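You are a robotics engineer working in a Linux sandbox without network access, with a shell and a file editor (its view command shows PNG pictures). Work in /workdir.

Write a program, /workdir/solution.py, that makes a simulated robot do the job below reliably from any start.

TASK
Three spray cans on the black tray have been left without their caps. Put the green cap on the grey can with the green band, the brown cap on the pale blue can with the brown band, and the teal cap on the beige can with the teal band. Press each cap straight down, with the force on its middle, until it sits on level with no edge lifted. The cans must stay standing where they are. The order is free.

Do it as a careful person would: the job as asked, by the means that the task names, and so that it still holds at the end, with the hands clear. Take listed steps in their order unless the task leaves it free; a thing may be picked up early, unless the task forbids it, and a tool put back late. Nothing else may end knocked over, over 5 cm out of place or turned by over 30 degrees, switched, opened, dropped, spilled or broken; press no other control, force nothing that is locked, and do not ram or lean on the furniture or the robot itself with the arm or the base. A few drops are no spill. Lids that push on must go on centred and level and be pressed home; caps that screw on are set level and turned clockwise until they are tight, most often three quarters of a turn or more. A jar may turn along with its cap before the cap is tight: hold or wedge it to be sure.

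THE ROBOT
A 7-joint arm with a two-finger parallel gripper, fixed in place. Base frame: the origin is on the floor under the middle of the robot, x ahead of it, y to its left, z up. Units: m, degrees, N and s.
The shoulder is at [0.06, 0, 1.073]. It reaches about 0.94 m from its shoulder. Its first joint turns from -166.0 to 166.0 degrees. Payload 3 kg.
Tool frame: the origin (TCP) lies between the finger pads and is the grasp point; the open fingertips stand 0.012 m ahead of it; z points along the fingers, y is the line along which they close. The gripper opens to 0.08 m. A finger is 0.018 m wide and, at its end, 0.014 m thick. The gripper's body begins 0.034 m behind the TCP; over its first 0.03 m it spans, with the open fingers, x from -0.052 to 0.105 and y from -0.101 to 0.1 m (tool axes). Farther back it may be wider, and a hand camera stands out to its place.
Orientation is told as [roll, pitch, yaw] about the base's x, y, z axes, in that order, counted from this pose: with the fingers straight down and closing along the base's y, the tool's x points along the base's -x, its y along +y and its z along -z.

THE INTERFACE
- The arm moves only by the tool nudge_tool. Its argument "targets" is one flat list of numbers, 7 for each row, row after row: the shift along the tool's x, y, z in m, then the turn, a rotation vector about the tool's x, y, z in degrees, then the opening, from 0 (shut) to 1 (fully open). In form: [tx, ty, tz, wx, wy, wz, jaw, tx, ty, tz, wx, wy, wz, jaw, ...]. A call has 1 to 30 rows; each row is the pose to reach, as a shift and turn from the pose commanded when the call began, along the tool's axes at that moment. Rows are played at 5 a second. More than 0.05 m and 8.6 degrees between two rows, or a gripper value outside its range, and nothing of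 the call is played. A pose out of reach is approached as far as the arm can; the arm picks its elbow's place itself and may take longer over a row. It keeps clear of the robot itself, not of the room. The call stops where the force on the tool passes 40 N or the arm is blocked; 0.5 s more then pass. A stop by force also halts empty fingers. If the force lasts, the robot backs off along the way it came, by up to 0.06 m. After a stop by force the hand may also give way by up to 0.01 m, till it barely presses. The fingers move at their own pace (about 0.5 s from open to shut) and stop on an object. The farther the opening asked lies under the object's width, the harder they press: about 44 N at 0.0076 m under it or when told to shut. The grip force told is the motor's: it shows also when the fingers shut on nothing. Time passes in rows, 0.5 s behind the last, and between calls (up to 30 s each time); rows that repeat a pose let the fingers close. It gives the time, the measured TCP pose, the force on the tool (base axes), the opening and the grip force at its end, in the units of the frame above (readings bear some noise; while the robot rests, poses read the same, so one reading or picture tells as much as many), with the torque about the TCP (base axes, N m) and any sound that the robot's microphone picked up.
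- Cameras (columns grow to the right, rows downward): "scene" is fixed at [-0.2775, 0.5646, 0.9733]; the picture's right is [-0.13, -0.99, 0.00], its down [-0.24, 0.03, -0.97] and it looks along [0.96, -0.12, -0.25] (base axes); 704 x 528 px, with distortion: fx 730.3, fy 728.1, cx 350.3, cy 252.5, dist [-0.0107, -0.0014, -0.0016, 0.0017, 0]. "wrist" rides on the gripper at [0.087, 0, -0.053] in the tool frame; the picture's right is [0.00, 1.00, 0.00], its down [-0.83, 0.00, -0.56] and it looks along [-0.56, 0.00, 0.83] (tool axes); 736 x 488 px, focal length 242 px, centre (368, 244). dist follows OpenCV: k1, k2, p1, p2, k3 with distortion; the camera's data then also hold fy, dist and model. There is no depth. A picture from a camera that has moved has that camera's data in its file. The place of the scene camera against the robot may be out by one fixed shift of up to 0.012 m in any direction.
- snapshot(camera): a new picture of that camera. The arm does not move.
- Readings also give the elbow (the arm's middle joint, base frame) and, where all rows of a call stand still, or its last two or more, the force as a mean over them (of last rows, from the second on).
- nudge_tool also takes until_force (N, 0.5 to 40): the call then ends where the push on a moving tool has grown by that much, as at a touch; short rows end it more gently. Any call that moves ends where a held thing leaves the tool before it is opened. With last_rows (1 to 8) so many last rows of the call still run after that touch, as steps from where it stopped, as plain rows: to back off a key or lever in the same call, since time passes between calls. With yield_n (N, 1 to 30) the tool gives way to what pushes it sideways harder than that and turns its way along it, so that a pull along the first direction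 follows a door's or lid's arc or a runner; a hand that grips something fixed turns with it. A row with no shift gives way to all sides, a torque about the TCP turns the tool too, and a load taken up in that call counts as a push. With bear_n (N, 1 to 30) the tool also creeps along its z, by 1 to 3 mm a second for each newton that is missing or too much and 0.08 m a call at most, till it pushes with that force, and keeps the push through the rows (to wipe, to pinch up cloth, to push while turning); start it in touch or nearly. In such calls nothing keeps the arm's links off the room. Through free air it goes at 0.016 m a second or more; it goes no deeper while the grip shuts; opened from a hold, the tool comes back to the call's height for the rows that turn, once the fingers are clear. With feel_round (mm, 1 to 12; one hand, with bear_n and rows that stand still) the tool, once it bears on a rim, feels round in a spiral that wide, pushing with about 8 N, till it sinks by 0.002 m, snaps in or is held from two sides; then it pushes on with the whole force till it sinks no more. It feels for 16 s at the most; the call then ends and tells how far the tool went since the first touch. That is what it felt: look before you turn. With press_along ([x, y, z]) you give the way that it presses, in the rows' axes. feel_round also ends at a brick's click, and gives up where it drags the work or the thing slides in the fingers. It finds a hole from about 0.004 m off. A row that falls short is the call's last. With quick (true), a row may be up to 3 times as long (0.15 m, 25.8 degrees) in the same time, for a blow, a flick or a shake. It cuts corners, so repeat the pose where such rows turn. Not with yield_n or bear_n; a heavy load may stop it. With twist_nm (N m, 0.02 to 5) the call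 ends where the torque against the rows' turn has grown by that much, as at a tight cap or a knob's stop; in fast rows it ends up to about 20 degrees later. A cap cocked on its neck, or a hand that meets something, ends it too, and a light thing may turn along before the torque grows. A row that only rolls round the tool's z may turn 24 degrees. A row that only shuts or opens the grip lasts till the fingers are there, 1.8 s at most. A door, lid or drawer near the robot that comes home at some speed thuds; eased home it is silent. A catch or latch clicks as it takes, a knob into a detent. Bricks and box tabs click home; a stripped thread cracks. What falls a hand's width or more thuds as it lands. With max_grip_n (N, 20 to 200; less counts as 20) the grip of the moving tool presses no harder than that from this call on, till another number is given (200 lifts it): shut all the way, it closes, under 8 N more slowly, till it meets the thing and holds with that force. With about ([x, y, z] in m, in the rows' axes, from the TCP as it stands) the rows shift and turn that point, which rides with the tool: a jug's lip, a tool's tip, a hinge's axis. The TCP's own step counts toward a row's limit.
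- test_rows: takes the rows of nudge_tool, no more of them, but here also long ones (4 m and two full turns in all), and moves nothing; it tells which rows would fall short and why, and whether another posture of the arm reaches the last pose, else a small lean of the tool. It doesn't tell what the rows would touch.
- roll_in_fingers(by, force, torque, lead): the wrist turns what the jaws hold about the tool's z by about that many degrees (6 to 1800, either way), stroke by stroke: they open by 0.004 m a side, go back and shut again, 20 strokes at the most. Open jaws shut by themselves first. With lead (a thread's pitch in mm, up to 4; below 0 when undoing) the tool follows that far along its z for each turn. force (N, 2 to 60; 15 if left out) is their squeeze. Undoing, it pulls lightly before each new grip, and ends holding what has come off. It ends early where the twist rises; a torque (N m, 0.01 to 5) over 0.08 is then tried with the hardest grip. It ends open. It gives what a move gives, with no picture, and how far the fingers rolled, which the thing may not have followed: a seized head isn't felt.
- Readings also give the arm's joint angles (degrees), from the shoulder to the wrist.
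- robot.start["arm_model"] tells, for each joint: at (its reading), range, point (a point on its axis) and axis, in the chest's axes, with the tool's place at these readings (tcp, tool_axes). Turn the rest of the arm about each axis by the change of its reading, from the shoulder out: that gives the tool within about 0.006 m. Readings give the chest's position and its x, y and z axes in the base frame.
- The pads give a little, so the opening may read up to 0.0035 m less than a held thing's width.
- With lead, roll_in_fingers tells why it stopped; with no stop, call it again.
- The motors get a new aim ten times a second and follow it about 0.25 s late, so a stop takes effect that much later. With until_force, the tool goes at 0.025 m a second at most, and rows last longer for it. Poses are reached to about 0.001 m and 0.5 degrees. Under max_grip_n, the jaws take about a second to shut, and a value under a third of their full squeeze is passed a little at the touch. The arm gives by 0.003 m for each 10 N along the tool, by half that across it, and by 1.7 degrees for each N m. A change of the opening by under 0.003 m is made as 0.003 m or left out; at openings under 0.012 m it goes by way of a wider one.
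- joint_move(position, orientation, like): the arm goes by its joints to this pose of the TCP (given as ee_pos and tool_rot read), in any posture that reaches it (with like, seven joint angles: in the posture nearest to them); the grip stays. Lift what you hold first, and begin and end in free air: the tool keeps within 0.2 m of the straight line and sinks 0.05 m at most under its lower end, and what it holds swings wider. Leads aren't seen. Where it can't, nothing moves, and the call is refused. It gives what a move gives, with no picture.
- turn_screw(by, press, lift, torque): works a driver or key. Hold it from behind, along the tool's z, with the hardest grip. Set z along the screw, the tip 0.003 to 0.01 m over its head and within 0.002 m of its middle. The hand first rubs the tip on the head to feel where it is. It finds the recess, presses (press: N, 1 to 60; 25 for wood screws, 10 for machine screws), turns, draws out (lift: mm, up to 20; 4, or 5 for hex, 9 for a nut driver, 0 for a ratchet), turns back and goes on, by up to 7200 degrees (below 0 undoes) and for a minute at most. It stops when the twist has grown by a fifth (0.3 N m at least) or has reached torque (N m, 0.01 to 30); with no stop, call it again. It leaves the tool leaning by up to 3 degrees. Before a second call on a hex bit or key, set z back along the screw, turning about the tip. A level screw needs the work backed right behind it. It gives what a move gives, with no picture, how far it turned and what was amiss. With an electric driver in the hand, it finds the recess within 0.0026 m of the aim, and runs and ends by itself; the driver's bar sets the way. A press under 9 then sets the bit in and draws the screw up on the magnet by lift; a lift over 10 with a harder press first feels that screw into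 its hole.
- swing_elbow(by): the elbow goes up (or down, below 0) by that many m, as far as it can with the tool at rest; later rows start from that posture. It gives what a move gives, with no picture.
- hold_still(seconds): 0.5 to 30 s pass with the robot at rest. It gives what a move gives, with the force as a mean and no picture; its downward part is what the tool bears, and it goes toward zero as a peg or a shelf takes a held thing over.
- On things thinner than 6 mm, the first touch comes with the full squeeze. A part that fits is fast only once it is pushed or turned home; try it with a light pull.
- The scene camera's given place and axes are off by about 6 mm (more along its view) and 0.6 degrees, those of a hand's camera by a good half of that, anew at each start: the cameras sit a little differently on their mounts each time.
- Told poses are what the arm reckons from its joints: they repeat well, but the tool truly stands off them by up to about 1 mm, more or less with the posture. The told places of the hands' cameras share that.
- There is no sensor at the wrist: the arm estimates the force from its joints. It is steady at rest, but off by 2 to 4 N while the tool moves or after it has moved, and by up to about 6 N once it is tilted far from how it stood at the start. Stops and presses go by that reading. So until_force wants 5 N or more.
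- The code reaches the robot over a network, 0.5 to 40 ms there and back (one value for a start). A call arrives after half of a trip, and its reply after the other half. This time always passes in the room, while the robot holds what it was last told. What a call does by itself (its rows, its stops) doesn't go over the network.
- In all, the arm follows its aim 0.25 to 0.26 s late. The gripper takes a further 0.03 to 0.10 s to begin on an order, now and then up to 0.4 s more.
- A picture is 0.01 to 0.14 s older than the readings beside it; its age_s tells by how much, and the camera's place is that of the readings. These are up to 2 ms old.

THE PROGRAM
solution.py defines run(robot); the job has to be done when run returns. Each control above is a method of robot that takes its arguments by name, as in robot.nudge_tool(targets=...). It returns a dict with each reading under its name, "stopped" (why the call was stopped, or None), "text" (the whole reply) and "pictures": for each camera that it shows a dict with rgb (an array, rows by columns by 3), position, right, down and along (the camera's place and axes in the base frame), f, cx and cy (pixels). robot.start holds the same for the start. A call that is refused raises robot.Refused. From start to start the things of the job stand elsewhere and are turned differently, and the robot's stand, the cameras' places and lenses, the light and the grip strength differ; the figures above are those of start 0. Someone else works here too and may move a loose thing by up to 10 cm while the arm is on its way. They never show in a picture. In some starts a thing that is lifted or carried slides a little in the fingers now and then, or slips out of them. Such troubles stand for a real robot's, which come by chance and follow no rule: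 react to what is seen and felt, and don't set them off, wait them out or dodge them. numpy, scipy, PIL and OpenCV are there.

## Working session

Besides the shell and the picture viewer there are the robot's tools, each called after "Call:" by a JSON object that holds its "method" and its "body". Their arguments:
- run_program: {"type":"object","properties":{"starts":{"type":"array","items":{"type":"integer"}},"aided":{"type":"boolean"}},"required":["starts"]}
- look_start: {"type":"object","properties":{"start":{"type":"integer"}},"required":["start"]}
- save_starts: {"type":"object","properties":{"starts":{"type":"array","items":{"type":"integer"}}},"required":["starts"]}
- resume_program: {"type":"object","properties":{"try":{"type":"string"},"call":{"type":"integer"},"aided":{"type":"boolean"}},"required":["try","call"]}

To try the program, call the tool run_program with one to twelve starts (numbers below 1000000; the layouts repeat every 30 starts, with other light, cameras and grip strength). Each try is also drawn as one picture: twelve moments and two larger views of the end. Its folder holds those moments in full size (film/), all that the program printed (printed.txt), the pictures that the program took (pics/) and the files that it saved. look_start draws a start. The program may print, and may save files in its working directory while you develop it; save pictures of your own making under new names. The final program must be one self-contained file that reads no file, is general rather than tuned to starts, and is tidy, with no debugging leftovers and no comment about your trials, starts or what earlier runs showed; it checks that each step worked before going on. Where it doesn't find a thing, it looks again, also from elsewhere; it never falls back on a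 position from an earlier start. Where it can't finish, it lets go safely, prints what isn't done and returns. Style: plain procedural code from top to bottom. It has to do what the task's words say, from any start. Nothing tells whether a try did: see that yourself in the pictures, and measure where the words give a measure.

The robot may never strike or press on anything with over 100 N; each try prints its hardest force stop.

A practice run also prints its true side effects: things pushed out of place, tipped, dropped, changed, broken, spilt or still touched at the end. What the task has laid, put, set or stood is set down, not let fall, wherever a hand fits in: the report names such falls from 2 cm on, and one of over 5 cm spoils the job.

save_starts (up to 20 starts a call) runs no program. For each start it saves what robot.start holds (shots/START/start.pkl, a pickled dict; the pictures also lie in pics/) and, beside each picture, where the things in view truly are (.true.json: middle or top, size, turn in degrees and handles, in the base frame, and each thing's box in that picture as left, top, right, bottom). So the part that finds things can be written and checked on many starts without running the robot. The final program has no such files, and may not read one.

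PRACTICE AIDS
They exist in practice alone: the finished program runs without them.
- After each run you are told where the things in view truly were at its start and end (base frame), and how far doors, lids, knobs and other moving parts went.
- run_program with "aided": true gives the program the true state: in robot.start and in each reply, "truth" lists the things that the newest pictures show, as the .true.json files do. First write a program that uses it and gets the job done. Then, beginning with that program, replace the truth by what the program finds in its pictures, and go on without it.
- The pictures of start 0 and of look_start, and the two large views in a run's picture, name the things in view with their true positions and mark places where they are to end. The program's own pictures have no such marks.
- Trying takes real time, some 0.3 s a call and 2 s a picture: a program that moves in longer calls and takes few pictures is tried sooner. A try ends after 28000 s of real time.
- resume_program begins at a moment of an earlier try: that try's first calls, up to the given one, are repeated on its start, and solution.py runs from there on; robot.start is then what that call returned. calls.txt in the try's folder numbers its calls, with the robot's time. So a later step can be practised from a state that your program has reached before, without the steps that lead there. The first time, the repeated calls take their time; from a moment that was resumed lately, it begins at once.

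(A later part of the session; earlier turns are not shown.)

Call:
{"method": "run_program", "body": {"starts": [75,76,77,78,79,80,81,82], "aided": true}}

```text
start 75: the program ran to its end; ended at 257 s after 168 calls; force stops 0; side effects: none; picture: runs/019_start75/film.png
truly, at the start (base frame, m): foot spray can middle [0.741, 0.172, 0.649], turned -19.0 degrees; sheen spray can middle [0.675, -0.013, 0.644], turned -109.0 degrees; dry shampoo can middle [0.667, 0.091, 0.643], turned 149.0 degrees; dry shampoo can button middle [0.667, 0.091, 0.727], slid to -0.0 (shut 0.0, open 0.003); foot spray can button middle [0.741, 0.172, 0.74], slid to -0.0 (shut 0.0, open 0.003); sheen spray can button middle [0.675, -0.013, 0.73], slid to -0.0 (shut 0.0, open 0.003); toothbrush middle [0.764, 0.264, 0.664], turned -33.0 degrees; toothbrush middle [0.751, 0.295, 0.664], turned -105.0 degrees; dental floss box middle [0.653, 0.282, 0.583], turned 2.0 degrees
truly, at the end (base frame, m): foot spray can middle [0.741, 0.172, 0.649], turned -19.0 degrees; sheen spray can middle [0.675, -0.013, 0.644], turned -109.0 degrees; dry shampoo can middle [0.667, 0.091, 0.643], turned 149.0 degrees; sheen spray can cap middle [0.675, -0.013, 0.735], turned 0.0 degrees; dry shampoo can cap middle [0.667, 0.091, 0.729], turned -1.0 degrees; foot spray can cap middle [0.741, 0.172, 0.745], turned 36.0 degrees; foam cleanser bottle pump middle [0.925, 0.095, 0.731], slid to -0.0 (shut 0.0, open 0.014); body oil spray spray button middle [0.971, 0.049, 0.764], slid to -0.0 (shut 0.0, open 0.005); sun lotion bottle flip lid middle [0.929, 0.152, 0.747], turned to -0.0 degrees (shut 0.0, open 150.0); leave-in spray spray button middle [0.986, -0.003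, 0.759], slid to -0.0 (shut 0.0, open 0.005); toothbrush middle [0.764, 0.264, 0.664], turned -33.0 degrees; setting spray can cap middle [0.92, 0.206, 0.719], turned -40.0 degrees; foam cleanser bottle middle [0.927, 0.093, 0.634], turned -130.0 degrees; toothbrush middle [0.796, 0.266, 0.664], turned 40.0 degrees; body oil spray middle [0.971, 0.049, 0.658], turned -10.0 degrees; toothbrush middle [0.751, 0.295, 0.664], turned -105.0 degrees
truly, parts that move: dry shampoo can button slides from 0 (shut) to 3 (open) mm: -0 at the start, -0 to -0 on the way, -0 at the end; foot spray can button slides from 0 (shut) to 3 (open) mm: -0 at the start, -0 to -0 on the way, -0 at the end; sheen spray can button slides from 0 (shut) to 3 (open) mm: -0 at the start, -0 to -0 on the way, -0 at the end; basin tap lever turns from 0 (shut) to 26 (open) degrees: -0 at the start, -0 to -0 on the way, -0 at the end; basin tap heat collar turns from -45 (shut) to 45 (open) degrees: 0 at the start, 0 to 0 on the way, 0 at the end; sun lotion bottle flip lid turns from 0 (shut) to 150 (open) degrees: -0 at the start, -0 to -0 on the way, -0 at the end; face mist bottle spray button slides from 0 (shut) to 5 (open) mm: -0 at the start, -0 to -0 on the way, -0 at the end; foam cleanser bottle pump slides from 0 (shut) to 14 (open) mm: -0 at the start, -0 to -0 on the way, -0 at the end

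start 76: the program ran to its end; ended at 235 s after 155 calls; force stops 0; side effects: none; picture: runs/019_start76/film.png
truly, at the start (base frame, m): foot spray can middle [0.369, 0.606, 0.649], turned 85.0 degrees; sheen spray can middle [0.426, 0.45, 0.644], turned 41.0 degrees; dry shampoo can middle [0.335, 0.522, 0.643], turned 112.0 degrees; dry shampoo can button middle [0.335, 0.522, 0.727], slid to -0.0 (shut 0.0, open 0.003); sheen spray can button middle [0.426, 0.45, 0.73], slid to -0.0 (shut 0.0, open 0.003); foot spray can button middle [0.369, 0.606, 0.74], slid to -0.0 (shut 0.0, open 0.003); toothbrush middle [0.318, 0.691, 0.664], turned 12.0 degrees; toothbrush middle [0.287, 0.705, 0.664], turned -60.0 degrees; toothbrush middle [0.339, 0.716, 0.664], turned 85.0 degrees; toothbrush middle [0.291, 0.737, 0.664], turned -131.0 degrees; dental floss box middle [0.227, 0.626, 0.583], turned 47.0 degrees; toothbrush middle [0.322, 0.744, 0.664], turned 157.0 degrees; dry shampoo can cap middle [0.463, 0.576, 0.588], turned 45.0 degrees; face mist bottle spray button middle [0.366, 0.783, 0.724], slid to -0.0 (shut 0.0, open 0.005); sun lotion bottle flip lid middle [0.514, 0.729, 0.747], turned to -0.0 degrees (shut 0.0, open 150.0); foam cleanser bottle pump middle [0.552, 0.686, 0.731], slid to -0.0 (shut 0.0, open 0.014)
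truly, at the end (base frame, m): foot spray can middle [0.37, 0.605, 0.649], turned 85.0 degrees; sheen spray can middle [0.426, 0.449, 0.645], turned 41.0 degrees; dry shampoo can middle [0.336, 0.522, 0.643], turned 112.0 degrees; sheen spray can cap middle [0.426, 0.449, 0.735], turned 45.0 degrees; dry shampoo can cap middle [0.336, 0.522, 0.729], turned 56.0 degrees; foot spray can cap middle [0.37, 0.605, 0.745], turned 45.0 degrees; foam cleanser bottle pump middle [0.552, 0.686, 0.731], slid to -0.0 (shut 0.0, open 0.014); sun lotion bottle flip lid middle [0.514, 0.729, 0.747], turned to -0.0 degrees (shut 0.0, open 150.0); body oil spray spray button middle [0.617, 0.686, 0.764], slid to -0.0 (shut 0.0, open 0.005); toothbrush middle [0.318, 0.691, 0.664], turned 12.0 degrees; leave-in spray spray button middle [0.664, 0.659, 0.759], slid to -0.0 (shut 0.0, open 0.005); toothbrush middle [0.339, 0.716, 0.664], turned 85.0 degrees; setting spray can cap middle [0.47, 0.761, 0.719], turned 5.0 degrees; toothbrush middle [0.287, 0.705, 0.664], turned -60.0 degrees; foam cleanser bottle middle [0.555, 0.686, 0.634], turned -85.0 degrees; sun lotion bottle middle [0.514, 0.729, 0.654], turned -5.0 degrees
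truly, parts that move: dry shampoo can button slides from 0 (shut) to 3 (open) mm: -0 at the start, -0 to -0 on the way, -0 at the end; sheen spray can button slides from 0 (shut) to 3 (open) mm: -0 at the start, -0 to -0 on the way, -0 at the end; foot spray can button slides from 0 (shut) to 3 (open) mm: -0 at the start, -0 to -0 on the way, -0 at the end; face mist bottle spray button slides from 0 (shut) to 5 (open) mm: -0 at the start, -0 to -0 on the way, -0 at the end; sun lotion bottle flip lid turns from 0 (shut) to 150 (open) degrees: -0 at the start, -0 to -0 on the way, -0 at the end; foam cleanser bottle pump slides from 0 (shut) to 14 (open) mm: -0 at the start, -0 to -0 on the way, -0 at the end; body oil spray spray button slides from 0 (shut) to 5 (open) mm: -0 at the start, -0 to -0 on the way, -0 at the end; leave-in spray spray button slides from 0 (shut) to 5 (open) mm: -0 at the start, -0 to -0 on the way, -0 at the end

start 77: the program ran to its end; ended at 231 s after 154 calls; force stops 0; side effects: none; picture: runs/019_start77/film.png
truly, at the start (base frame, m): foot spray can middle [0.391, 0.599, 0.649], turned -137.0 degrees; sheen spray can middle [0.478, 0.387, 0.644], turned 10.0 degrees; dry shampoo can middle [0.402, 0.485, 0.643], turned -55.0 degrees; sheen spray can button middle [0.478, 0.387, 0.73], slid to -0.0 (shut 0.0, open 0.003)
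truly, at the end (base frame, m): foot spray can middle [0.391, 0.599, 0.649], turned -137.0 degrees; sheen spray can middle [0.478, 0.388, 0.644], turned 10.0 degrees; dry shampoo can middle [0.401, 0.487, 0.643], turned -55.0 degrees; sheen spray can cap middle [0.478, 0.388, 0.735], turned 46.0 degrees; dry shampoo can cap middle [0.401, 0.487, 0.729], turned 45.0 degrees; foot spray can cap middle [0.391, 0.599, 0.745], turned 33.0 degrees; foam cleanser bottle pump middle [0.588, 0.65, 0.731], slid to -0.0 (shut 0.0, open 0.014); body oil spray spray button middle [0.652, 0.651, 0.764], slid to -0.0 (shut 0.0, open 0.005); sun lotion bottle flip lid middle [0.549, 0.694, 0.747], turned to -0.0 degrees (shut 0.0, open 150.0); toothbrush middle [0.353, 0.656, 0.664], turned 12.0 degrees; toothbrush middle [0.375, 0.681, 0.664], turned 85.0 degrees; setting spray can cap middle [0.505, 0.726, 0.719], turned 5.0 degrees; foam cleanser bottle middle [0.59, 0.651, 0.634], turned -85.0 degrees; toothbrush middle [0.323, 0.669, 0.664], turned -60.0 degrees; body oil spray middle [0.652, 0.651, 0.658], turned 35.0 degrees; sun lotion bottle middle [0.549, 0.694, 0.654], turned -5.0 degrees
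truly, parts that move: sheen spray can button slides from 0 (shut) to 3 (open) mm: -0 at the start, -0 to -0 on the way, -0 at the end; dry shampoo can button slides from 0 (shut) to 3 (open) mm: -0 at the start, -0 to -0 on the way, -0 at the end; foot spray can button slides from 0 (shut) to 3 (open) mm: -0 at the start, -0 to -0 on the way, -0 at the end; face mist bottle spray button slides from 0 (shut) to 5 (open) mm: -0 at the start, -0 to -0 on the way, -0 at the end; sun lotion bottle flip lid turns from 0 (shut) to 150 (open) degrees: -0 at the start, -0 to -0 on the way, -0 at the end; foam cleanser bottle pump slides from 0 (shut) to 14 (open) mm: -0 at the start, -0 to -0 on the way, -0 at the end; body oil spray spray button slides from 0 (shut) to 5 (open) mm: -0 at the start, -0 to -0 on the way, -0 at the end; leave-in spray spray button slides from 0 (shut) to 5 (open) mm: -0 at the start, -0 to -0 on the way, -0 at the end

start 78: the program ran to its end; ended at 388 s after 250 calls; force stops 0; side effects: none; picture: runs/019_start78/film.png
truly, at the start (base frame, m): foot spray can middle [0.386, 0.61, 0.649], turned -126.0 degrees; sheen spray can middle [0.59, 0.498, 0.644], turned 173.0 degrees; dry shampoo can middle [0.465, 0.541, 0.643], turned -113.0 degrees; foot spray can button middle [0.386, 0.61, 0.74], slid to -0.0 (shut 0.0, open 0.003); dry shampoo can button middle [0.465, 0.541, 0.727], slid to -0.0 (shut 0.0, open 0.003); sheen spray can button middle [0.59, 0.498, 0.73], slid to -0.0 (shut 0.0, open 0.003); toothbrush middle [0.388, 0.691, 0.664], turned 12.0 degrees; toothbrush middle [0.358, 0.705, 0.664], turned -60.0 degrees; dental floss box middle [0.298, 0.626, 0.583], turned 47.0 degrees; toothbrush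 middle [0.41, 0.716, 0.664], turned 85.0 degrees; toothbrush middle [0.361, 0.736, 0.664], turned -131.0 degrees; toothbrush middle [0.393, 0.744, 0.664], turned 157.0 degrees; face mist bottle spray button middle [0.437, 0.783, 0.724], slid to -0.0 (shut 0.0, open 0.005); toothbrush mug middle [0.382, 0.718, 0.622], turned 45.0 degrees; dry shampoo can cap middle [0.534, 0.576, 0.588], turned 45.0 degrees; sun lotion bottle flip lid middle [0.585, 0.729, 0.747], turned to -0.0 degrees (shut 0.0, open 150.0)
truly, at the end (base frame, m): foot spray can middle [0.386, 0.61, 0.649], turned -126.0 degrees; sheen spray can middle [0.59, 0.498, 0.644], turned 173.0 degrees; dry shampoo can middle [0.465, 0.541, 0.643], turned -113.0 degrees; sheen spray can cap middle [0.59, 0.498, 0.735], turned 44.0 degrees; dry shampoo can cap middle [0.465, 0.541, 0.729], turned 45.0 degrees; foam cleanser bottle pump middle [0.623, 0.686, 0.731], slid to -0.0 (shut 0.0, open 0.014); body oil spray spray button middle [0.687, 0.686, 0.764], slid to -0.0 (shut 0.0, open 0.005); leave-in spray spray button middle [0.735, 0.659, 0.759], slid to -0.0 (shut 0.0, open 0.005); sun lotion bottle flip lid middle [0.585, 0.729, 0.747], turned to -0.0 degrees (shut 0.0, open 150.0); foot spray can cap middle [0.386, 0.61, 0.745], turned 44.0 degrees; body oil spray middle [0.687, 0.686, 0.658], turned 35.0 degrees; foam cleanser bottle middle [0.626, 0.686, 0.634], turned -85.0 degrees; setting spray can cap middle [0.54, 0.761, 0.719], turned 5.0 degrees; leave-in spray middle [0.735, 0.659, 0.656], turned -115.0 degrees; sun lotion bottle middle [0.585, 0.729, 0.654], turned -5.0 degrees; toothbrush middle [0.388, 0.691, 0.664], turned 12.0 degrees
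truly, parts that move: foot spray can button slides from 0 (shut) to 3 (open) mm: -0 at the start, -0 to -0 on the way, -0 at the end; dry shampoo can button slides from 0 (shut) to 3 (open) mm: -0 at the start, -0 to -0 on the way, -0 at the end; sheen spray can button slides from 0 (shut) to 3 (open) mm: -0 at the start, -0 to -0 on the way, -0 at the end; face mist bottle spray button slides from 0 (shut) to 5 (open) mm: -0 at the start, -0 to -0 on the way, -0 at the end; sun lotion bottle flip lid turns from 0 (shut) to 150 (open) degrees: -0 at the start, -0 to -0 on the way, -0 at the end; foam cleanser bottle pump slides from 0 (shut) to 14 (open) mm: -0 at the start, -0 to -0 on the way, -0 at the end; body oil spray spray button slides from 0 (shut) to 5 (open) mm: -0 at the start, -0 to -0 on the way, -0 at the end; leave-in spray spray button slides from 0 (shut) to 5 (open) mm: -0 at the start, -0 to -0 on the way, -0 at the end

start 79: the program ran to its end; ended at 314 s after 196 calls; force stops 0; side effects: none; picture: runs/019_start79/film.png
truly, at the start (base frame, m): foot spray can middle [0.349, 0.678, 0.649], turned 65.0 degrees; sheen spray can middle [0.484, 0.475, 0.644], turned -82.0 degrees; dry shampoo can middle [0.429, 0.646, 0.643], turned 94.0 degrees; foot spray can button middle [0.349, 0.678, 0.74], slid to -0.0 (shut 0.0, open 0.003); dry shampoo can button middle [0.429, 0.646, 0.727], slid to -0.0 (shut 0.0, open 0.003); toothbrush middle [0.323, 0.74, 0.664], turned -60.0 degrees; sheen spray can button middle [0.484, 0.475, 0.73], slid to -0.0 (shut 0.0, open 0.003); toothbrush middle [0.353, 0.727, 0.664], turned 12.0 degrees; dental floss box middle [0.262, 0.661, 0.583], turned 47.0 degrees; toothbrush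 middle [0.326, 0.772, 0.664], turned -131.0 degrees; toothbrush middle [0.375, 0.751, 0.664], turned 85.0 degrees; toothbrush middle [0.358, 0.779, 0.664], turned 157.0 degrees; toothbrush mug middle [0.347, 0.754, 0.622], turned 45.0 degrees; face mist bottle spray button middle [0.401, 0.818, 0.724], slid to -0.0 (shut 0.0, open 0.005)
truly, at the end (base frame, m): foot spray can middle [0.349, 0.679, 0.649], turned 65.0 degrees; sheen spray can middle [0.484, 0.475, 0.644], turned -82.0 degrees; dry shampoo can middle [0.428, 0.647, 0.643], turned 94.0 degrees; sheen spray can cap middle [0.484, 0.475, 0.735], turned 44.0 degrees; dry shampoo can cap middle [0.428, 0.647, 0.729], turned 74.0 degrees; foot spray can cap middle [0.349, 0.679, 0.745], turned 117.0 degrees; foam cleanser bottle pump middle [0.588, 0.721, 0.731], slid to -0.0 (shut 0.0, open 0.014); body oil spray spray button middle [0.652, 0.722, 0.764], slid to -0.0 (shut 0.0, open 0.005); sun lotion bottle flip lid middle [0.549, 0.764, 0.747], turned to -0.0 degrees (shut 0.0, open 150.0); leave-in spray spray button middle [0.699, 0.694, 0.759], slid to -0.0 (shut 0.0, open 0.005); toothbrush middle [0.354, 0.727, 0.664], turned 12.0 degrees; setting spray can cap middle [0.505, 0.797, 0.719], turned 5.0 degrees; toothbrush middle [0.375, 0.751, 0.664], turned 85.0 degrees; foam cleanser bottle middle [0.59, 0.721, 0.634], turned -85.0 degrees; sun lotion bottle middle [0.549, 0.764, 0.654], turned -5.0 degrees; body oil spray middle [0.652, 0.722, 0.658], turned 35.0 degrees
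truly, parts that move: foot spray can button slides from 0 (shut) to 3 (open) mm: -0 at the start, -0 to -0 on the way, -0 at the end; dry shampoo can button slides from 0 (shut) to 3 (open) mm: -0 at the start, -0 to -0 on the way, -0 at the end; sheen spray can button slides from 0 (shut) to 3 (open) mm: -0 at the start, -0 to -0 on the way, -0 at the end; face mist bottle spray button slides from 0 (shut) to 5 (open) mm: -0 at the start, -0 to -0 on the way, -0 at the end; sun lotion bottle flip lid turns from 0 (shut) to 150 (open) degrees: -0 at the start, -0 to -0 on the way, -0 at the end; foam cleanser bottle pump slides from 0 (shut) to 14 (open) mm: -0 at the start, -0 to -0 on the way, -0 at the end; body oil spray spray button slides from 0 (shut) to 5 (open) mm: -0 at the start, -0 to -0 on the way, -0 at the end; leave-in spray spray button slides from 0 (shut) to 5 (open) mm: -0 at the start, -0 to -0 on the way, -0 at the end

start 80: the program ran to its end; ended at 334 s after 206 calls; force stops 0; side effects: none; picture: runs/019_start80/film.png
truly, at the start (base frame, m): foot spray can middle [0.278, 0.678, 0.649], turned 65.0 degrees; sheen spray can middle [0.465, 0.536, 0.644], turned 115.0 degrees; dry shampoo can middle [0.31, 0.568, 0.643], turned -107.0 degrees; dry shampoo can button middle [0.31, 0.568, 0.727], slid to -0.0 (shut 0.0, open 0.003); foot spray can button middle [0.278, 0.678, 0.74], slid to -0.0 (shut 0.0, open 0.003); sheen spray can button middle [0.465, 0.536, 0.73], slid to -0.0 (shut 0.0, open 0.003); toothbrush middle [0.282, 0.727, 0.664], turned 12.0 degrees; toothbrush middle [0.252, 0.74, 0.664], turned -60.0 degrees; toothbrush middle [0.304, 0.751, 0.664], turned 85.0 degrees; dental floss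 box middle [0.192, 0.661, 0.583], turned 47.0 degrees; toothbrush middle [0.255, 0.772, 0.664], turned -131.0 degrees; toothbrush middle [0.287, 0.779, 0.664], turned 157.0 degrees; face mist bottle spray button middle [0.33, 0.818, 0.724], slid to -0.0 (shut 0.0, open 0.005); dry shampoo can cap middle [0.428, 0.612, 0.588], turned 45.0 degrees
truly, at the end (base frame, m): foot spray can middle [0.278, 0.679, 0.649], turned 65.0 degrees; sheen spray can middle [0.465, 0.536, 0.644], turned 115.0 degrees; dry shampoo can middle [0.31, 0.568, 0.643], turned -107.0 degrees; sheen spray can cap middle [0.465, 0.536, 0.735], turned 44.0 degrees; dry shampoo can cap middle [0.31, 0.568, 0.729], turned 39.0 degrees; foam cleanser bottle pump middle [0.517, 0.721, 0.731], slid to -0.0 (shut 0.0, open 0.014); body oil spray spray button middle [0.581, 0.722, 0.764], slid to -0.0 (shut 0.0, open 0.005); leave-in spray spray button middle [0.628, 0.695, 0.759], slid to -0.0 (shut 0.0, open 0.005); sun lotion bottle flip lid middle [0.479, 0.764, 0.747], turned to -0.0 degrees (shut 0.0, open 150.0); foot spray can cap middle [0.278, 0.679, 0.745], turned 57.0 degrees; setting spray can cap middle [0.434, 0.797, 0.719], turned 5.0 degrees; foam cleanser bottle middle [0.52, 0.721, 0.634], turned -85.0 degrees; body oil spray middle [0.581, 0.722, 0.658], turned 35.0 degrees; leave-in spray middle [0.628, 0.695, 0.656], turned -115.0 degrees; sun lotion bottle middle [0.479, 0.764, 0.654], turned -5.0 degrees; toothbrush middle [0.284, 0.727, 0.664], turned 12.0 degrees
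truly, parts that move: dry shampoo can button slides from 0 (shut) to 3 (open) mm: -0 at the start, -0 to -0 on the way, -0 at the end; foot spray can button slides from 0 (shut) to 3 (open) mm: -0 at the start, -0 to -0 on the way, -0 at the end; sheen spray can button slides from 0 (shut) to 3 (open) mm: -0 at the start, -0 to -0 on the way, -0 at the end; face mist bottle spray button slides from 0 (shut) to 5 (open) mm: -0 at the start, -0 to -0 on the way, -0 at the end; sun lotion bottle flip lid turns from 0 (shut) to 150 (open) degrees: -0 at the start, -0 to -0 on the way, -0 at the end; foam cleanser bottle pump slides from 0 (shut) to 14 (open) mm: -0 at the start, -0 to -0 on the way, -0 at the end; body oil spray spray button slides from 0 (shut) to 5 (open) mm: -0 at the start, -0 to -0 on the way, -0 at the end; leave-in spray spray button slides from 0 (shut) to 5 (open) mm: -0 at the start, -0 to -0 on the way, -0 at the end
Looking again: stopped in row 5: the held thing left the tool; the commanded pose is now the measured one

start 81: the program ran to its end; ended at 302 s after 196 calls; force stops 0; side effects: none; picture: runs/019_start81/film.png
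truly, at the start (base frame, m): foot spray can middle [0.314, 0.643, 0.649], turned 65.0 degrees; sheen spray can middle [0.438, 0.481, 0.644], turned -2.0 degrees; dry shampoo can middle [0.346, 0.528, 0.643], turned 92.0 degrees; dry shampoo can button middle [0.346, 0.528, 0.727], slid to -0.0 (shut 0.0, open 0.003); foot spray can button middle [0.314, 0.643, 0.74], slid to -0.0 (shut 0.0, open 0.003); sheen spray can button middle [0.438, 0.481, 0.73], slid to -0.0 (shut 0.0, open 0.003); toothbrush middle [0.318, 0.692, 0.664], turned 12.0 degrees; toothbrush middle [0.287, 0.705, 0.664], turned -60.0 degrees; toothbrush middle [0.339, 0.716, 0.664], turned 85.0 degrees; dental floss box middle [0.227, 0.626, 0.583], turned 47.0 degrees; toothbrush middle [0.29, 0.737, 0.664], turned -131.0 degrees; toothbrush middle [0.322, 0.744, 0.664], turned 157.0 degrees; face mist bottle spray button middle [0.366, 0.783, 0.724], slid to -0.0 (shut 0.0, open 0.005); toothbrush mug middle [0.311, 0.718, 0.622], turned 45.0 degrees; dry shampoo can cap middle [0.463, 0.576, 0.588], turned 45.0 degrees; sun lotion bottle flip lid middle [0.514, 0.729, 0.747], turned to -0.0 degrees (shut 0.0, open 150.0)
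truly, at the end (base frame, m): foot spray can middle [0.313, 0.643, 0.649], turned 64.0 degrees; sheen spray can middle [0.439, 0.481, 0.645], turned -2.0 degrees; dry shampoo can middle [0.347, 0.528, 0.643], turned 92.0 degrees; sheen spray can cap middle [0.439, 0.481, 0.735], turned 45.0 degrees; dry shampoo can cap middle [0.347, 0.528, 0.729], turned 45.0 degrees; foot spray can cap middle [0.313, 0.643, 0.745], turned 46.0 degrees; foam cleanser bottle pump middle [0.552, 0.686, 0.731], slid to -0.0 (shut 0.0, open 0.014); sun lotion bottle flip lid middle [0.514, 0.729, 0.747], turned to -0.0 degrees (shut 0.0, open 150.0); body oil spray spray button middle [0.617, 0.686, 0.764], slid to -0.0 (shut 0.0, open 0.005); leave-in spray spray button middle [0.664, 0.659, 0.759], slid to -0.0 (shut 0.0, open 0.005); toothbrush middle [0.32, 0.692, 0.664], turned 12.0 degrees; setting spray can cap middle [0.469, 0.761, 0.719], turned 5.0 degrees; toothbrush middle [0.339, 0.716, 0.664], turned 85.0 degrees; foam cleanser bottle middle [0.555, 0.686, 0.634], turned -85.0 degrees; sun lotion bottle middle [0.514, 0.729, 0.654], turned -5.0 degrees; face mist bottle spray button middle [0.366, 0.783, 0.724], slid to -0.0 (shut 0.0, open 0.005)
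truly, parts that move: dry shampoo can button slides from 0 (shut) to 3 (open) mm: -0 at the start, -0 to -0 on the way, -0 at the end; foot spray can button slides from 0 (shut) to 3 (open) mm: -0 at the start, -0 to -0 on the way, -0 at the end; sheen spray can button slides from 0 (shut) to 3 (open) mm: -0 at the start, -0 to -0 on the way, -0 at the end; face mist bottle spray button slides from 0 (shut) to 5 (open) mm: -0 at the start, -0 to -0 on the way, -0 at the end; sun lotion bottle flip lid turns from 0 (shut) to 150 (open) degrees: -0 at the start, -0 to -0 on the way, -0 at the end; foam cleanser bottle pump slides from 0 (shut) to 14 (open) mm: -0 at the start, -0 to -0 on the way, -0 at the end; body oil spray spray button slides from 0 (shut) to 5 (open) mm: -0 at the start, -0 to -0 on the way, -0 at the end; leave-in spray spray button slides from 0 (shut) to 5 (open) mm: -0 at the start, -0 to -0 on the way, -0 at the end
Looking again: stopped in row 4: the held thing left the tool; the commanded pose is now the measured one

start 82: the program ran to its end; ended at 230 s after 155 calls; force stops 0; side effects: none; picture: runs/019_start82/film.png
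truly, at the start (base frame, m): foot spray can middle [0.338, 0.594, 0.649], turned -166.0 degrees; sheen spray can middle [0.412, 0.387, 0.644], turned 171.0 degrees; dry shampoo can middle [0.348, 0.477, 0.643], turned -2.0 degrees; dry shampoo can button middle [0.348, 0.477, 0.727], slid to -0.0 (shut 0.0, open 0.003); sheen spray can button middle [0.412, 0.387, 0.73], slid to -0.0 (shut 0.0, open 0.003); foot spray can button middle [0.338, 0.594, 0.74], slid to -0.0 (shut 0.0, open 0.003); toothbrush middle [0.282, 0.656, 0.664], turned 12.0 degrees; toothbrush middle [0.252, 0.669, 0.664], turned -60.0 degrees; dry shampoo can cap middle [0.428, 0.541, 0.588], turned 45.0 degrees; toothbrush middle [0.304, 0.681, 0.664], turned 85.0 degrees; dental floss box middle [0.192, 0.59, 0.583], turned 47.0 degrees; toothbrush middle [0.255, 0.701, 0.664], turned -131.0 degrees; toothbrush middle [0.287, 0.709, 0.664], turned 157.0 degrees; foam cleanser bottle pump middle [0.517, 0.65, 0.731], slid to -0.0 (shut 0.0, open 0.014); sun lotion bottle flip lid middle [0.479, 0.694, 0.747], turned to -0.0 degrees (shut 0.0, open 150.0); face mist bottle spray button middle [0.331, 0.747, 0.724], slid to -0.0 (shut 0.0, open 0.005)
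truly, at the end (base frame, m): sheen spray can middle [0.411, 0.388, 0.645], turned 171.0 degrees; dry shampoo can middle [0.349, 0.476, 0.643], turned -3.0 degrees; sheen spray can cap middle [0.411, 0.388, 0.735], turned 45.0 degrees; dry shampoo can cap middle [0.349, 0.476, 0.729], turned 44.0 degrees; foot spray can cap middle [0.338, 0.594, 0.745], turned 78.0 degrees; foam cleanser bottle pump middle [0.517, 0.65, 0.731], slid to -0.0 (shut 0.0, open 0.014); body oil spray spray button middle [0.581, 0.651, 0.764], slid to -0.0 (shut 0.0, open 0.005); sun lotion bottle flip lid middle [0.479, 0.694, 0.747], turned to -0.0 degrees (shut 0.0, open 150.0); leave-in spray spray button middle [0.629, 0.624, 0.759], slid to -0.0 (shut 0.0, open 0.005); toothbrush middle [0.304, 0.681, 0.664], turned 85.0 degrees; setting spray can cap middle [0.434, 0.726, 0.719], turned 5.0 degrees; foam cleanser bottle middle [0.52, 0.651, 0.634], turned -85.0 degrees; body oil spray middle [0.581, 0.651, 0.658], turned 35.0 degrees; sun lotion bottle middle [0.479, 0.694, 0.654], turned -5.0 degrees; leave-in spray middle [0.629, 0.624, 0.656], turned -115.0 degrees; coffee scrub tube middle [0.383, 0.715, 0.663], turned 80.0 degrees
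truly, parts that move: dry shampoo can button slides from 0 (shut) to 3 (open) mm: -0 at the start, -0 to -0 on the way, -0 at the end; sheen spray can button slides from 0 (shut) to 3 (open) mm: -0 at the start, -0 to -0 on the way, -0 at the end; foot spray can button slides from 0 (shut) to 3 (open) mm: -0 at the start, -0 to -0 on the way, -0 at the end; foam cleanser bottle pump slides from 0 (shut) to 14 (open) mm: -0 at the start, -0 to -0 on the way, -0 at the end; sun lotion bottle flip lid turns from 0 (shut) to 150 (open) degrees: -0 at the start, -0 to -0 on the way, -0 at the end; face mist bottle spray button slides from 0 (shut) to 5 (open) mm: -0 at the start, -0 to -0 on the way, -0 at the end; body oil spray spray button slides from 0 (shut) to 5 (open) mm: -0 at the start, -0 to -0 on the way, -0 at the end; leave-in spray spray button slides from 0 (shut) to 5 (open) mm: -0 at the start, -0 to -0 on the way, -0 at the end
```

Call:
{"method": "run_program", "body": {"starts": [83,84,85,86,87,88,89], "aided": true}}

```text
start 83: the program ran to its end; ended at 288 s after 181 calls; force stops 0; side effects: none; picture: runs/020_start83/film.png
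truly, at the start (base frame, m): foot spray can middle [0.709, 0.181, 0.649], turned 169.0 degrees; sheen spray can middle [0.693, 0.014, 0.644], turned -69.0 degrees; dry shampoo can middle [0.682, 0.1, 0.643], turned -111.0 degrees; sheen spray can button middle [0.693, 0.014, 0.73], slid to -0.0 (shut 0.0, open 0.003)
truly, at the end (base frame, m): foot spray can middle [0.709, 0.181, 0.649], turned 169.0 degrees; sheen spray can middle [0.693, 0.014, 0.644], turned -69.0 degrees; dry shampoo can middle [0.682, 0.1, 0.643], turned -111.0 degrees; sheen spray can cap middle [0.693, 0.014, 0.735], turned 1.0 degrees; dry shampoo can cap middle [0.682, 0.1, 0.729], turned 0.0 degrees; foot spray can cap middle [0.709, 0.181, 0.745], turned 0.0 degrees; foam cleanser bottle pump middle [0.925, 0.095, 0.731], slid to -0.0 (shut 0.0, open 0.014); sun lotion bottle flip lid middle [0.929, 0.152, 0.747], turned to -0.0 degrees (shut 0.0, open 150.0); body oil spray spray button middle [0.971, 0.049, 0.764], slid to -0.0 (shut 0.0, open 0.005); leave-in spray spray button middle [0.986, -0.003, 0.759], slid to -0.0 (shut 0.0, open 0.005); toothbrush middle [0.764, 0.264, 0.664], turned -33.0 degrees; setting spray can cap middle [0.92, 0.206, 0.719], turned -40.0 degrees; toothbrush middle [0.796, 0.266, 0.664], turned 40.0 degrees; foam cleanser bottle middle [0.927, 0.093, 0.634], turned -130.0 degrees; toothbrush middle [0.751, 0.295, 0.664], turned -105.0 degrees; sun lotion bottle middle [0.929, 0.152, 0.654], turned -50.0 degrees
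truly, parts that move: sheen spray can button slides from 0 (shut) to 3 (open) mm: -0 at the start, -0 to -0 on the way, -0 at the end; basin tap lever turns from 0 (shut) to 26 (open) degrees: -0 at the start, -0 to -0 on the way, -0 at the end; basin tap heat collar turns from -45 (shut) to 45 (open) degrees: 0 at the start, 0 to 0 on the way, 0 at the end; dry shampoo can button slides from 0 (shut) to 3 (open) mm: -0 at the start, -0 to -0 on the way, -0 at the end; foot spray can button slides from 0 (shut) to 3 (open) mm: -0 at the start, -0 to -0 on the way, -0 at the end; sun lotion bottle flip lid turns from 0 (shut) to 150 (open) degrees: -0 at the start, -0 to -0 on the way, -0 at the end; face mist bottle spray button slides from 0 (shut) to 5 (open) mm: -0 at the start, -0 to -0 on the way, -0 at the end; foam cleanser bottle pump slides from 0 (shut) to 14 (open) mm: -0 at the start, -0 to -0 on the way, -0 at the end

start 84: the program ran to its end; ended at 249 s after 172 calls; force stops 0; side effects: none; picture: runs/020_start84/film.png
truly, at the start (base frame, m): foot spray can middle [0.278, 0.608, 0.649], turned 65.0 degrees; sheen spray can middle [0.397, 0.405, 0.644], turned 47.0 degrees; dry shampoo can middle [0.327, 0.535, 0.643], turned -133.0 degrees; sheen spray can button middle [0.397, 0.405, 0.73], slid to -0.0 (shut 0.0, open 0.003)
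truly, at the end (base frame, m): foot spray can middle [0.278, 0.608, 0.649], turned 65.0 degrees; sheen spray can middle [0.397, 0.405, 0.644], turned 47.0 degrees; dry shampoo can middle [0.327, 0.535, 0.643], turned -134.0 degrees; sheen spray can cap middle [0.397, 0.405, 0.735], turned 44.0 degrees; dry shampoo can cap middle [0.327, 0.535, 0.729], turned 26.0 degrees; foot spray can cap middle [0.278, 0.608, 0.745], turned 45.0 degrees; foam cleanser bottle pump middle [0.517, 0.65, 0.731], slid to -0.0 (shut 0.0, open 0.014); sun lotion bottle flip lid middle [0.479, 0.694, 0.747], turned to -0.0 degrees (shut 0.0, open 150.0); body oil spray spray button middle [0.581, 0.651, 0.764], slid to -0.0 (shut 0.0, open 0.005); leave-in spray spray button middle [0.628, 0.624, 0.759], slid to -0.0 (shut 0.0, open 0.005); toothbrush middle [0.283, 0.657, 0.664], turned 12.0 degrees; toothbrush middle [0.304, 0.681, 0.664], turned 85.0 degrees; setting spray can cap middle [0.434, 0.726, 0.719], turned 5.0 degrees; toothbrush middle [0.252, 0.669, 0.664], turned -60.0 degrees; foam cleanser bottle middle [0.52, 0.651, 0.634], turned -85.0 degrees; sun lotion bottle middle [0.479, 0.694, 0.654], turned -5.0 degrees
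truly, parts that move: sheen spray can button slides from 0 (shut) to 3 (open) mm: -0 at the start, -0 to -0 on the way, -0 at the end; dry shampoo can button slides from 0 (shut) to 3 (open) mm: -0 at the start, -0 to -0 on the way, -0 at the end; foot spray can button slides from 0 (shut) to 3 (open) mm: -0 at the start, -0 to -0 on the way, -0 at the end; sun lotion bottle flip lid turns from 0 (shut) to 150 (open) degrees: -0 at the start, -0 to -0 on the way, -0 at the end; foam cleanser bottle pump slides from 0 (shut) to 14 (open) mm: -0 at the start, -0 to -0 on the way, -0 at the end; body oil spray spray button slides from 0 (shut) to 5 (open) mm: -0 at the start, -0 to -0 on the way, -0 at the end; face mist bottle spray button slides from 0 (shut) to 5 (open) mm: -0 at the start, -0 to -0 on the way, -0 at the end; leave-in spray spray button slides from 0 (shut) to 5 (open) mm: -0 at the start, -0 to -0 on the way, -0 at the end

start 85: the program ran to its end; ended at 358 s after 224 calls; force stops 0; side effects: none; picture: runs/020_start85/film.png
truly, at the start (base frame, m): foot spray can middle [0.397, 0.6, 0.649], turned -101.0 degrees; sheen spray can middle [0.477, 0.392, 0.644], turned 35.0 degrees; dry shampoo can middle [0.431, 0.492, 0.643], turned 176.0 degrees; face wash bottle middle [-0.086, 0.884, 0.92], turned 77.0 degrees; face wash bottle pump middle [-0.079, 0.882, 1.048], slid to -0.0 (shut 0.0, open 0.014); dental floss box middle [0.262, 0.59, 0.583], turned 47.0 degrees; toothbrush middle [0.323, 0.669, 0.664], turned -60.0 degrees
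truly, at the end (base frame, m): foot spray can middle [0.397, 0.601, 0.649], turned -101.0 degrees; sheen spray can middle [0.477, 0.392, 0.644], turned 35.0 degrees; dry shampoo can middle [0.431, 0.492, 0.643], turned 176.0 degrees; sheen spray can cap middle [0.477, 0.392, 0.735], turned 49.0 degrees; dry shampoo can cap middle [0.431, 0.492, 0.729], turned 45.0 degrees; foot spray can cap middle [0.397, 0.601, 0.745], turned 170.0 degrees; foam cleanser bottle pump middle [0.587, 0.65, 0.731], slid to -0.0 (shut 0.0, open 0.014); body oil spray spray button middle [0.652, 0.651, 0.764], slid to -0.0 (shut 0.0, open 0.005); leave-in spray spray button middle [0.699, 0.624, 0.759], slid to -0.0 (shut 0.0, open 0.005); toothbrush middle [0.353, 0.656, 0.664], turned 12.0 degrees; toothbrush middle [0.375, 0.681, 0.664], turned 85.0 degrees; foam cleanser bottle middle [0.59, 0.651, 0.634], turned -85.0 degrees; toothbrush middle [0.323, 0.669, 0.664], turned -60.0 degrees; sun lotion bottle middle [0.549, 0.694, 0.654], turned -5.0 degrees; body oil spray middle [0.652, 0.651, 0.658], turned 35.0 degrees; leave-in spray middle [0.699, 0.624, 0.656], turned -115.0 degrees
truly, parts that move: face wash bottle pump slides from 0 (shut) to 14 (open) mm: -0 at the start, -0 to -0 on the way, -0 at the end; sheen spray can button slides from 0 (shut) to 3 (open) mm: -0 at the start, -0 to -0 on the way, -0 at the end; dry shampoo can button slides from 0 (shut) to 3 (open) mm: -0 at the start, -0 to -0 on the way, -0 at the end; foot spray can button slides from 0 (shut) to 3 (open) mm: -0 at the start, -0 to -0 on the way, -0 at the end; sun lotion bottle flip lid turns from 0 (shut) to 150 (open) degrees: -0 at the start, -0 to -0 on the way, -0 at the end; face mist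 bottle spray button slides from 0 (shut) to 5 (open) mm: -0 at the start, -0 to -0 on the way, -0 at the end; foam cleanser bottle pump slides from 0 (shut) to 14 (open) mm: -0 at the start, -0 to -0 on the way, -0 at the end; body oil spray spray button slides from 0 (shut) to 5 (open) mm: -0 at the start, -0 to -0 on the way, -0 at the end
Looking again: the green cap did not reach its seat
Looking again: stopped in row 14: the held thing left the tool; the commanded pose is now the measured one

start 86: the program ran to its end; ended at 317 s after 196 calls; force stops 0; side effects: none; picture: runs/020_start86/film.png
truly, at the start (base frame, m): foot spray can middle [0.655, 0.182, 0.649], turned -172.0 degrees; sheen spray can middle [0.648, 0.005, 0.644], turned 12.0 degrees; dry shampoo can middle [0.559, 0.099, 0.643], turned 21.0 degrees; sheen spray can button middle [0.648, 0.005, 0.73], slid to -0.0 (shut 0.0, open 0.003); dry shampoo can button middle [0.559, 0.099, 0.727], slid to -0.0 (shut 0.0, open 0.003)
truly, at the end (base frame, m): foot spray can middle [0.653, 0.182, 0.649], turned -172.0 degrees; sheen spray can middle [0.648, 0.005, 0.644], turned 12.0 degrees; dry shampoo can middle [0.56, 0.099, 0.643], turned 21.0 degrees; sheen spray can cap middle [0.648, 0.005, 0.735], turned 0.0 degrees; dry shampoo can cap middle [0.56, 0.099, 0.729], turned 1.0 degrees; foot spray can cap middle [0.653, 0.182, 0.745], turned 26.0 degrees; foam cleanser bottle pump middle [0.825, 0.095, 0.731], slid to -0.0 (shut 0.0, open 0.014); body oil spray spray button middle [0.871, 0.049, 0.764], slid to -0.0 (shut 0.0, open 0.005); sun lotion bottle flip lid middle [0.829, 0.152, 0.747], turned to -0.0 degrees (shut 0.0, open 150.0); leave-in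 spray spray button middle [0.886, -0.003, 0.759], slid to -0.0 (shut 0.0, open 0.005); setting spray can cap middle [0.82, 0.206, 0.719], turned -40.0 degrees; foam cleanser bottle middle [0.827, 0.093, 0.634], turned -130.0 degrees; body oil spray middle [0.871, 0.049, 0.658], turned -10.0 degrees; sun lotion bottle middle [0.829, 0.152, 0.654], turned -50.0 degrees; leave-in spray middle [0.886, -0.003, 0.656], turned -160.0 degrees; toothbrush middle [0.664, 0.264, 0.664], turned -33.0 degrees
truly, parts that move: sheen spray can button slides from 0 (shut) to 3 (open) mm: -0 at the start, -0 to -0 on the way, -0 at the end; dry shampoo can button slides from 0 (shut) to 3 (open) mm: -0 at the start, -0 to -0 on the way, -0 at the end; basin tap lever turns from 0 (shut) to 26 (open) degrees: -0 at the start, -0 to -0 on the way, -0 at the end; face wash bottle pump slides from 0 (shut) to 14 (open) mm: -0 at the start, -0 to -0 on the way, -0 at the end; basin tap heat collar turns from -45 (shut) to 45 (open) degrees: 0 at the start, 0 to 0 on the way, 0 at the end; foot spray can button slides from 0 (shut) to 3 (open) mm: -0 at the start, -0 to -0 on the way, -0 at the end; sun lotion bottle flip lid turns from 0 (shut) to 150 (open) degrees: -0 at the start, -0 to -0 on the way, -0 at the end; face mist bottle spray button slides from 0 (shut) to 5 (open) mm: -0 at the start, -0 to -0 on the way, -0 at the end
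Looking again: the teal cap did not go home

start 87: the program ran to its end; ended at 309 s after 203 calls; force stops 0; side effects: none; picture: runs/020_start87/film.png
truly, at the start (base frame, m): foot spray can middle [0.328, 0.599, 0.649], turned 81.0 degrees; sheen spray can middle [0.413, 0.447, 0.644], turned -53.0 degrees; dry shampoo can middle [0.369, 0.52, 0.643], turned -89.0 degrees; sheen spray can button middle [0.413, 0.447, 0.73], slid to -0.0 (shut 0.0, open 0.003); dry shampoo can button middle [0.369, 0.52, 0.727], slid to -0.0 (shut 0.0, open 0.003); foot spray can button middle [0.328, 0.599, 0.74], slid to -0.0 (shut 0.0, open 0.003); toothbrush middle [0.318, 0.691, 0.664], turned 12.0 degrees; foam cleanser bottle pump middle [0.552, 0.686, 0.731], slid to -0.0 (shut 0.0, open 0.014); toothbrush middle [0.287, 0.705, 0.664], turned -60.0 degrees; dry shampoo can cap middle [0.463, 0.576, 0.588], turned 45.0 degrees; sun lotion bottle flip lid middle [0.514, 0.729, 0.747], turned to -0.0 degrees (shut 0.0, open 150.0); toothbrush middle [0.339, 0.716, 0.664], turned 85.0 degrees; body oil spray spray button middle [0.617, 0.686, 0.764], slid to -0.0 (shut 0.0, open 0.005); toothbrush middle [0.291, 0.737, 0.664], turned -131.0 degrees; setting spray can cap middle [0.47, 0.761, 0.719], turned 5.0 degrees; face mist bottle spray button middle [0.366, 0.783, 0.724], slid to -0.0 (shut 0.0, open 0.005)
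truly, at the end (base frame, m): foot spray can middle [0.328, 0.599, 0.649], turned 81.0 degrees; sheen spray can middle [0.413, 0.447, 0.644], turned -53.0 degrees; dry shampoo can middle [0.367, 0.52, 0.643], turned -89.0 degrees; sheen spray can cap middle [0.413, 0.447, 0.735], turned 45.0 degrees; dry shampoo can cap middle [0.367, 0.52, 0.729], turned 35.0 degrees; foot spray can cap middle [0.328, 0.599, 0.745], turned 44.0 degrees; foam cleanser bottle pump middle [0.552, 0.686, 0.731], slid to -0.0 (shut 0.0, open 0.014); sun lotion bottle flip lid middle [0.514, 0.729, 0.747], turned to -0.0 degrees (shut 0.0, open 150.0); toothbrush middle [0.318, 0.691, 0.664], turned 12.0 degrees; body oil spray spray button middle [0.617, 0.686, 0.764], slid to -0.0 (shut 0.0, open 0.005); toothbrush middle [0.339, 0.716, 0.664], turned 85.0 degrees; toothbrush middle [0.287, 0.705, 0.664], turned -60.0 degrees; leave-in spray spray button middle [0.664, 0.659, 0.759], slid to -0.0 (shut 0.0, open 0.005); setting spray can cap middle [0.47, 0.761, 0.719], turned 5.0 degrees; foam cleanser bottle middle [0.555, 0.686, 0.634], turned -85.0 degrees; toothbrush middle [0.322, 0.744, 0.664], turned 157.0 degrees
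truly, parts that move: sheen spray can button slides from 0 (shut) to 3 (open) mm: -0 at the start, -0 to -0 on the way, -0 at the end; dry shampoo can button slides from 0 (shut) to 3 (open) mm: -0 at the start, -0 to -0 on the way, -0 at the end; foot spray can button slides from 0 (shut) to 3 (open) mm: -0 at the start, -0 to -0 on the way, -0 at the end; foam cleanser bottle pump slides from 0 (shut) to 14 (open) mm: -0 at the start, -0 to -0 on the way, -0 at the end; sun lotion bottle flip lid turns from 0 (shut) to 150 (open) degrees: -0 at the start, -0 to -0 on the way, -0 at the end; body oil spray spray button slides from 0 (shut) to 5 (open) mm: -0 at the start, -0 to -0 on the way, -0 at the end; face mist bottle spray button slides from 0 (shut) to 5 (open) mm: -0 at the start, -0 to -0 on the way, -0 at the end; leave-in spray spray button slides from 0 (shut) to 5 (open) mm: -0 at the start, -0 to -0 on the way, -0 at the end
Looking again: stopped in row 4: the held thing left the tool; the commanded pose is now the measured one

start 88: the program ran to its end; ended at 267 s after 174 calls; force stops 0; side effects: none; picture: runs/020_start88/film.png
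truly, at the start (base frame, m): foot spray can middle [0.334, 0.528, 0.649], turned -170.0 degrees; sheen spray can middle [0.533, 0.454, 0.644], turned -68.0 degrees; dry shampoo can middle [0.421, 0.486, 0.643], turned 3.0 degrees; dry shampoo can button middle [0.421, 0.486, 0.727], slid to -0.0 (shut 0.0, open 0.003); sheen spray can button middle [0.533, 0.454, 0.73], slid to -0.0 (shut 0.0, open 0.003); foot spray can button middle [0.334, 0.528, 0.74], slid to -0.0 (shut 0.0, open 0.003); dry shampoo can cap middle [0.499, 0.541, 0.588], turned 45.0 degrees; toothbrush middle [0.353, 0.656, 0.664], turned 12.0 degrees
truly, at the end (base frame, m): foot spray can middle [0.334, 0.527, 0.649], turned -170.0 degrees; sheen spray can middle [0.532, 0.453, 0.644], turned -68.0 degrees; dry shampoo can middle [0.421, 0.486, 0.643], turned 3.0 degrees; sheen spray can cap middle [0.532, 0.453, 0.735], turned 45.0 degrees; dry shampoo can cap middle [0.421, 0.486, 0.729], turned 45.0 degrees; foot spray can cap middle [0.334, 0.527, 0.745], turned 45.0 degrees; foam cleanser bottle pump middle [0.587, 0.65, 0.731], slid to -0.0 (shut 0.0, open 0.014); body oil spray spray button middle [0.652, 0.651, 0.764], slid to -0.0 (shut 0.0, open 0.005); leave-in spray spray button middle [0.699, 0.624, 0.759], slid to -0.0 (shut 0.0, open 0.005); sun lotion bottle flip lid middle [0.549, 0.694, 0.747], turned to -0.0 degrees (shut 0.0, open 150.0); setting spray can cap middle [0.505, 0.726, 0.719], turned 5.0 degrees; foam cleanser bottle middle [0.59, 0.651, 0.634], turned -85.0 degrees; body oil spray middle [0.652, 0.651, 0.658], turned 35.0 degrees; leave-in spray middle [0.699, 0.624, 0.656], turned -115.0 degrees; sun lotion bottle middle [0.549, 0.694, 0.654], turned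 -5.0 degrees; toothbrush middle [0.353, 0.656, 0.664], turned 12.0 degrees
truly, parts that move: dry shampoo can button slides from 0 (shut) to 3 (open) mm: -0 at the start, -0 to -0 on the way, -0 at the end; sheen spray can button slides from 0 (shut) to 3 (open) mm: -0 at the start, -0 to -0 on the way, -0 at the end; foot spray can button slides from 0 (shut) to 3 (open) mm: -0 at the start, -0 to -0 on the way, -0 at the end; face mist bottle spray button slides from 0 (shut) to 5 (open) mm: -0 at the start, -0 to -0 on the way, -0 at the end; sun lotion bottle flip lid turns from 0 (shut) to 150 (open) degrees: -0 at the start, -0 to -0 on the way, -0 at the end; foam cleanser bottle pump slides from 0 (shut) to 14 (open) mm: -0 at the start, -0 to -0 on the way, -0 at the end; body oil spray spray button slides from 0 (shut) to 5 (open) mm: -0 at the start, -0 to -0 on the way, -0 at the end; leave-in spray spray button slides from 0 (shut) to 5 (open) mm: -0 at the start, -0 to -0 on the way, -0 at the end

start 89: the program ran to its end; ended at 394 s after 242 calls; force stops 0; side effects: none; picture: runs/020_start89/film.png
truly, at the start (base frame, m): foot spray can middle [0.376, 0.689, 0.649], turned 13.0 degrees; sheen spray can middle [0.449, 0.527, 0.644], turned 145.0 degrees; dry shampoo can middle [0.341, 0.612, 0.643], turned -20.0 degrees; sheen spray can button middle [0.449, 0.527, 0.73], slid to -0.0 (shut 0.0, open 0.003); dry shampoo can button middle [0.341, 0.612, 0.727], slid to -0.0 (shut 0.0, open 0.003); foot spray can button middle [0.376, 0.689, 0.74], slid to -0.0 (shut 0.0, open 0.003); dry shampoo can cap middle [0.463, 0.647, 0.588], turned 45.0 degrees
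truly, at the end (base frame, m): foot spray can middle [0.376, 0.689, 0.649], turned 13.0 degrees; sheen spray can middle [0.449, 0.527, 0.644], turned 145.0 degrees; dry shampoo can middle [0.341, 0.612, 0.643], turned -20.0 degrees; foot spray can cap middle [0.376, 0.689, 0.745], turned 45.0 degrees; dry shampoo can cap middle [0.341, 0.612, 0.729], turned 45.0 degrees; toothbrush middle [0.318, 0.762, 0.664], turned 12.0 degrees; sun lotion bottle flip lid middle [0.514, 0.8, 0.747], turned to -0.0 degrees (shut 0.0, open 150.0); face mist bottle spray button middle [0.366, 0.853, 0.724], slid to -0.0 (shut 0.0, open 0.005); toothbrush middle [0.339, 0.787, 0.664], turned 85.0 degrees; sheen spray can cap middle [0.449, 0.527, 0.735], turned 45.0 degrees; setting spray can cap middle [0.47, 0.832, 0.719], turned 5.0 degrees; toothbrush middle [0.287, 0.775, 0.664], turned -60.0 degrees; foam cleanser bottle pump middle [0.552, 0.756, 0.731], slid to -0.0 (shut 0.0, open 0.014); toothbrush middle [0.322, 0.815, 0.664], turned 157.0 degrees; toothbrush middle [0.291, 0.807, 0.664], turned -131.0 degrees; coffee scrub tube middle [0.419, 0.821, 0.663], turned 80.0 degrees
truly, parts that move: sheen spray can button slides from 0 (shut) to 3 (open) mm: -0 at the start, -0 to -0 on the way, -0 at the end; dry shampoo can button slides from 0 (shut) to 3 (open) mm: -0 at the start, -0 to -0 on the way, -0 at the end; foot spray can button slides from 0 (shut) to 3 (open) mm: -0 at the start, -0 to -0 on the way, -0 at the end; face mist bottle spray button slides from 0 (shut) to 5 (open) mm: -0 at the start, -0 to -0 on the way, -0 at the end; sun lotion bottle flip lid turns from 0 (shut) to 150 (open) degrees: -0 at the start, -0 to -0 on the way, -0 at the end; foam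 cleanser bottle pump slides from 0 (shut) to 14 (open) mm: -0 at the start, -0 to -0 on the way, -0 at the end; body oil spray spray button slides from 0 (shut) to 5 (open) mm: -0 at the start, -0 to -0 on the way, -0 at the end; leave-in spray spray button slides from 0 (shut) to 5 (open) mm: -0 at the start, -0 to -0 on the way, -0 at the end
```

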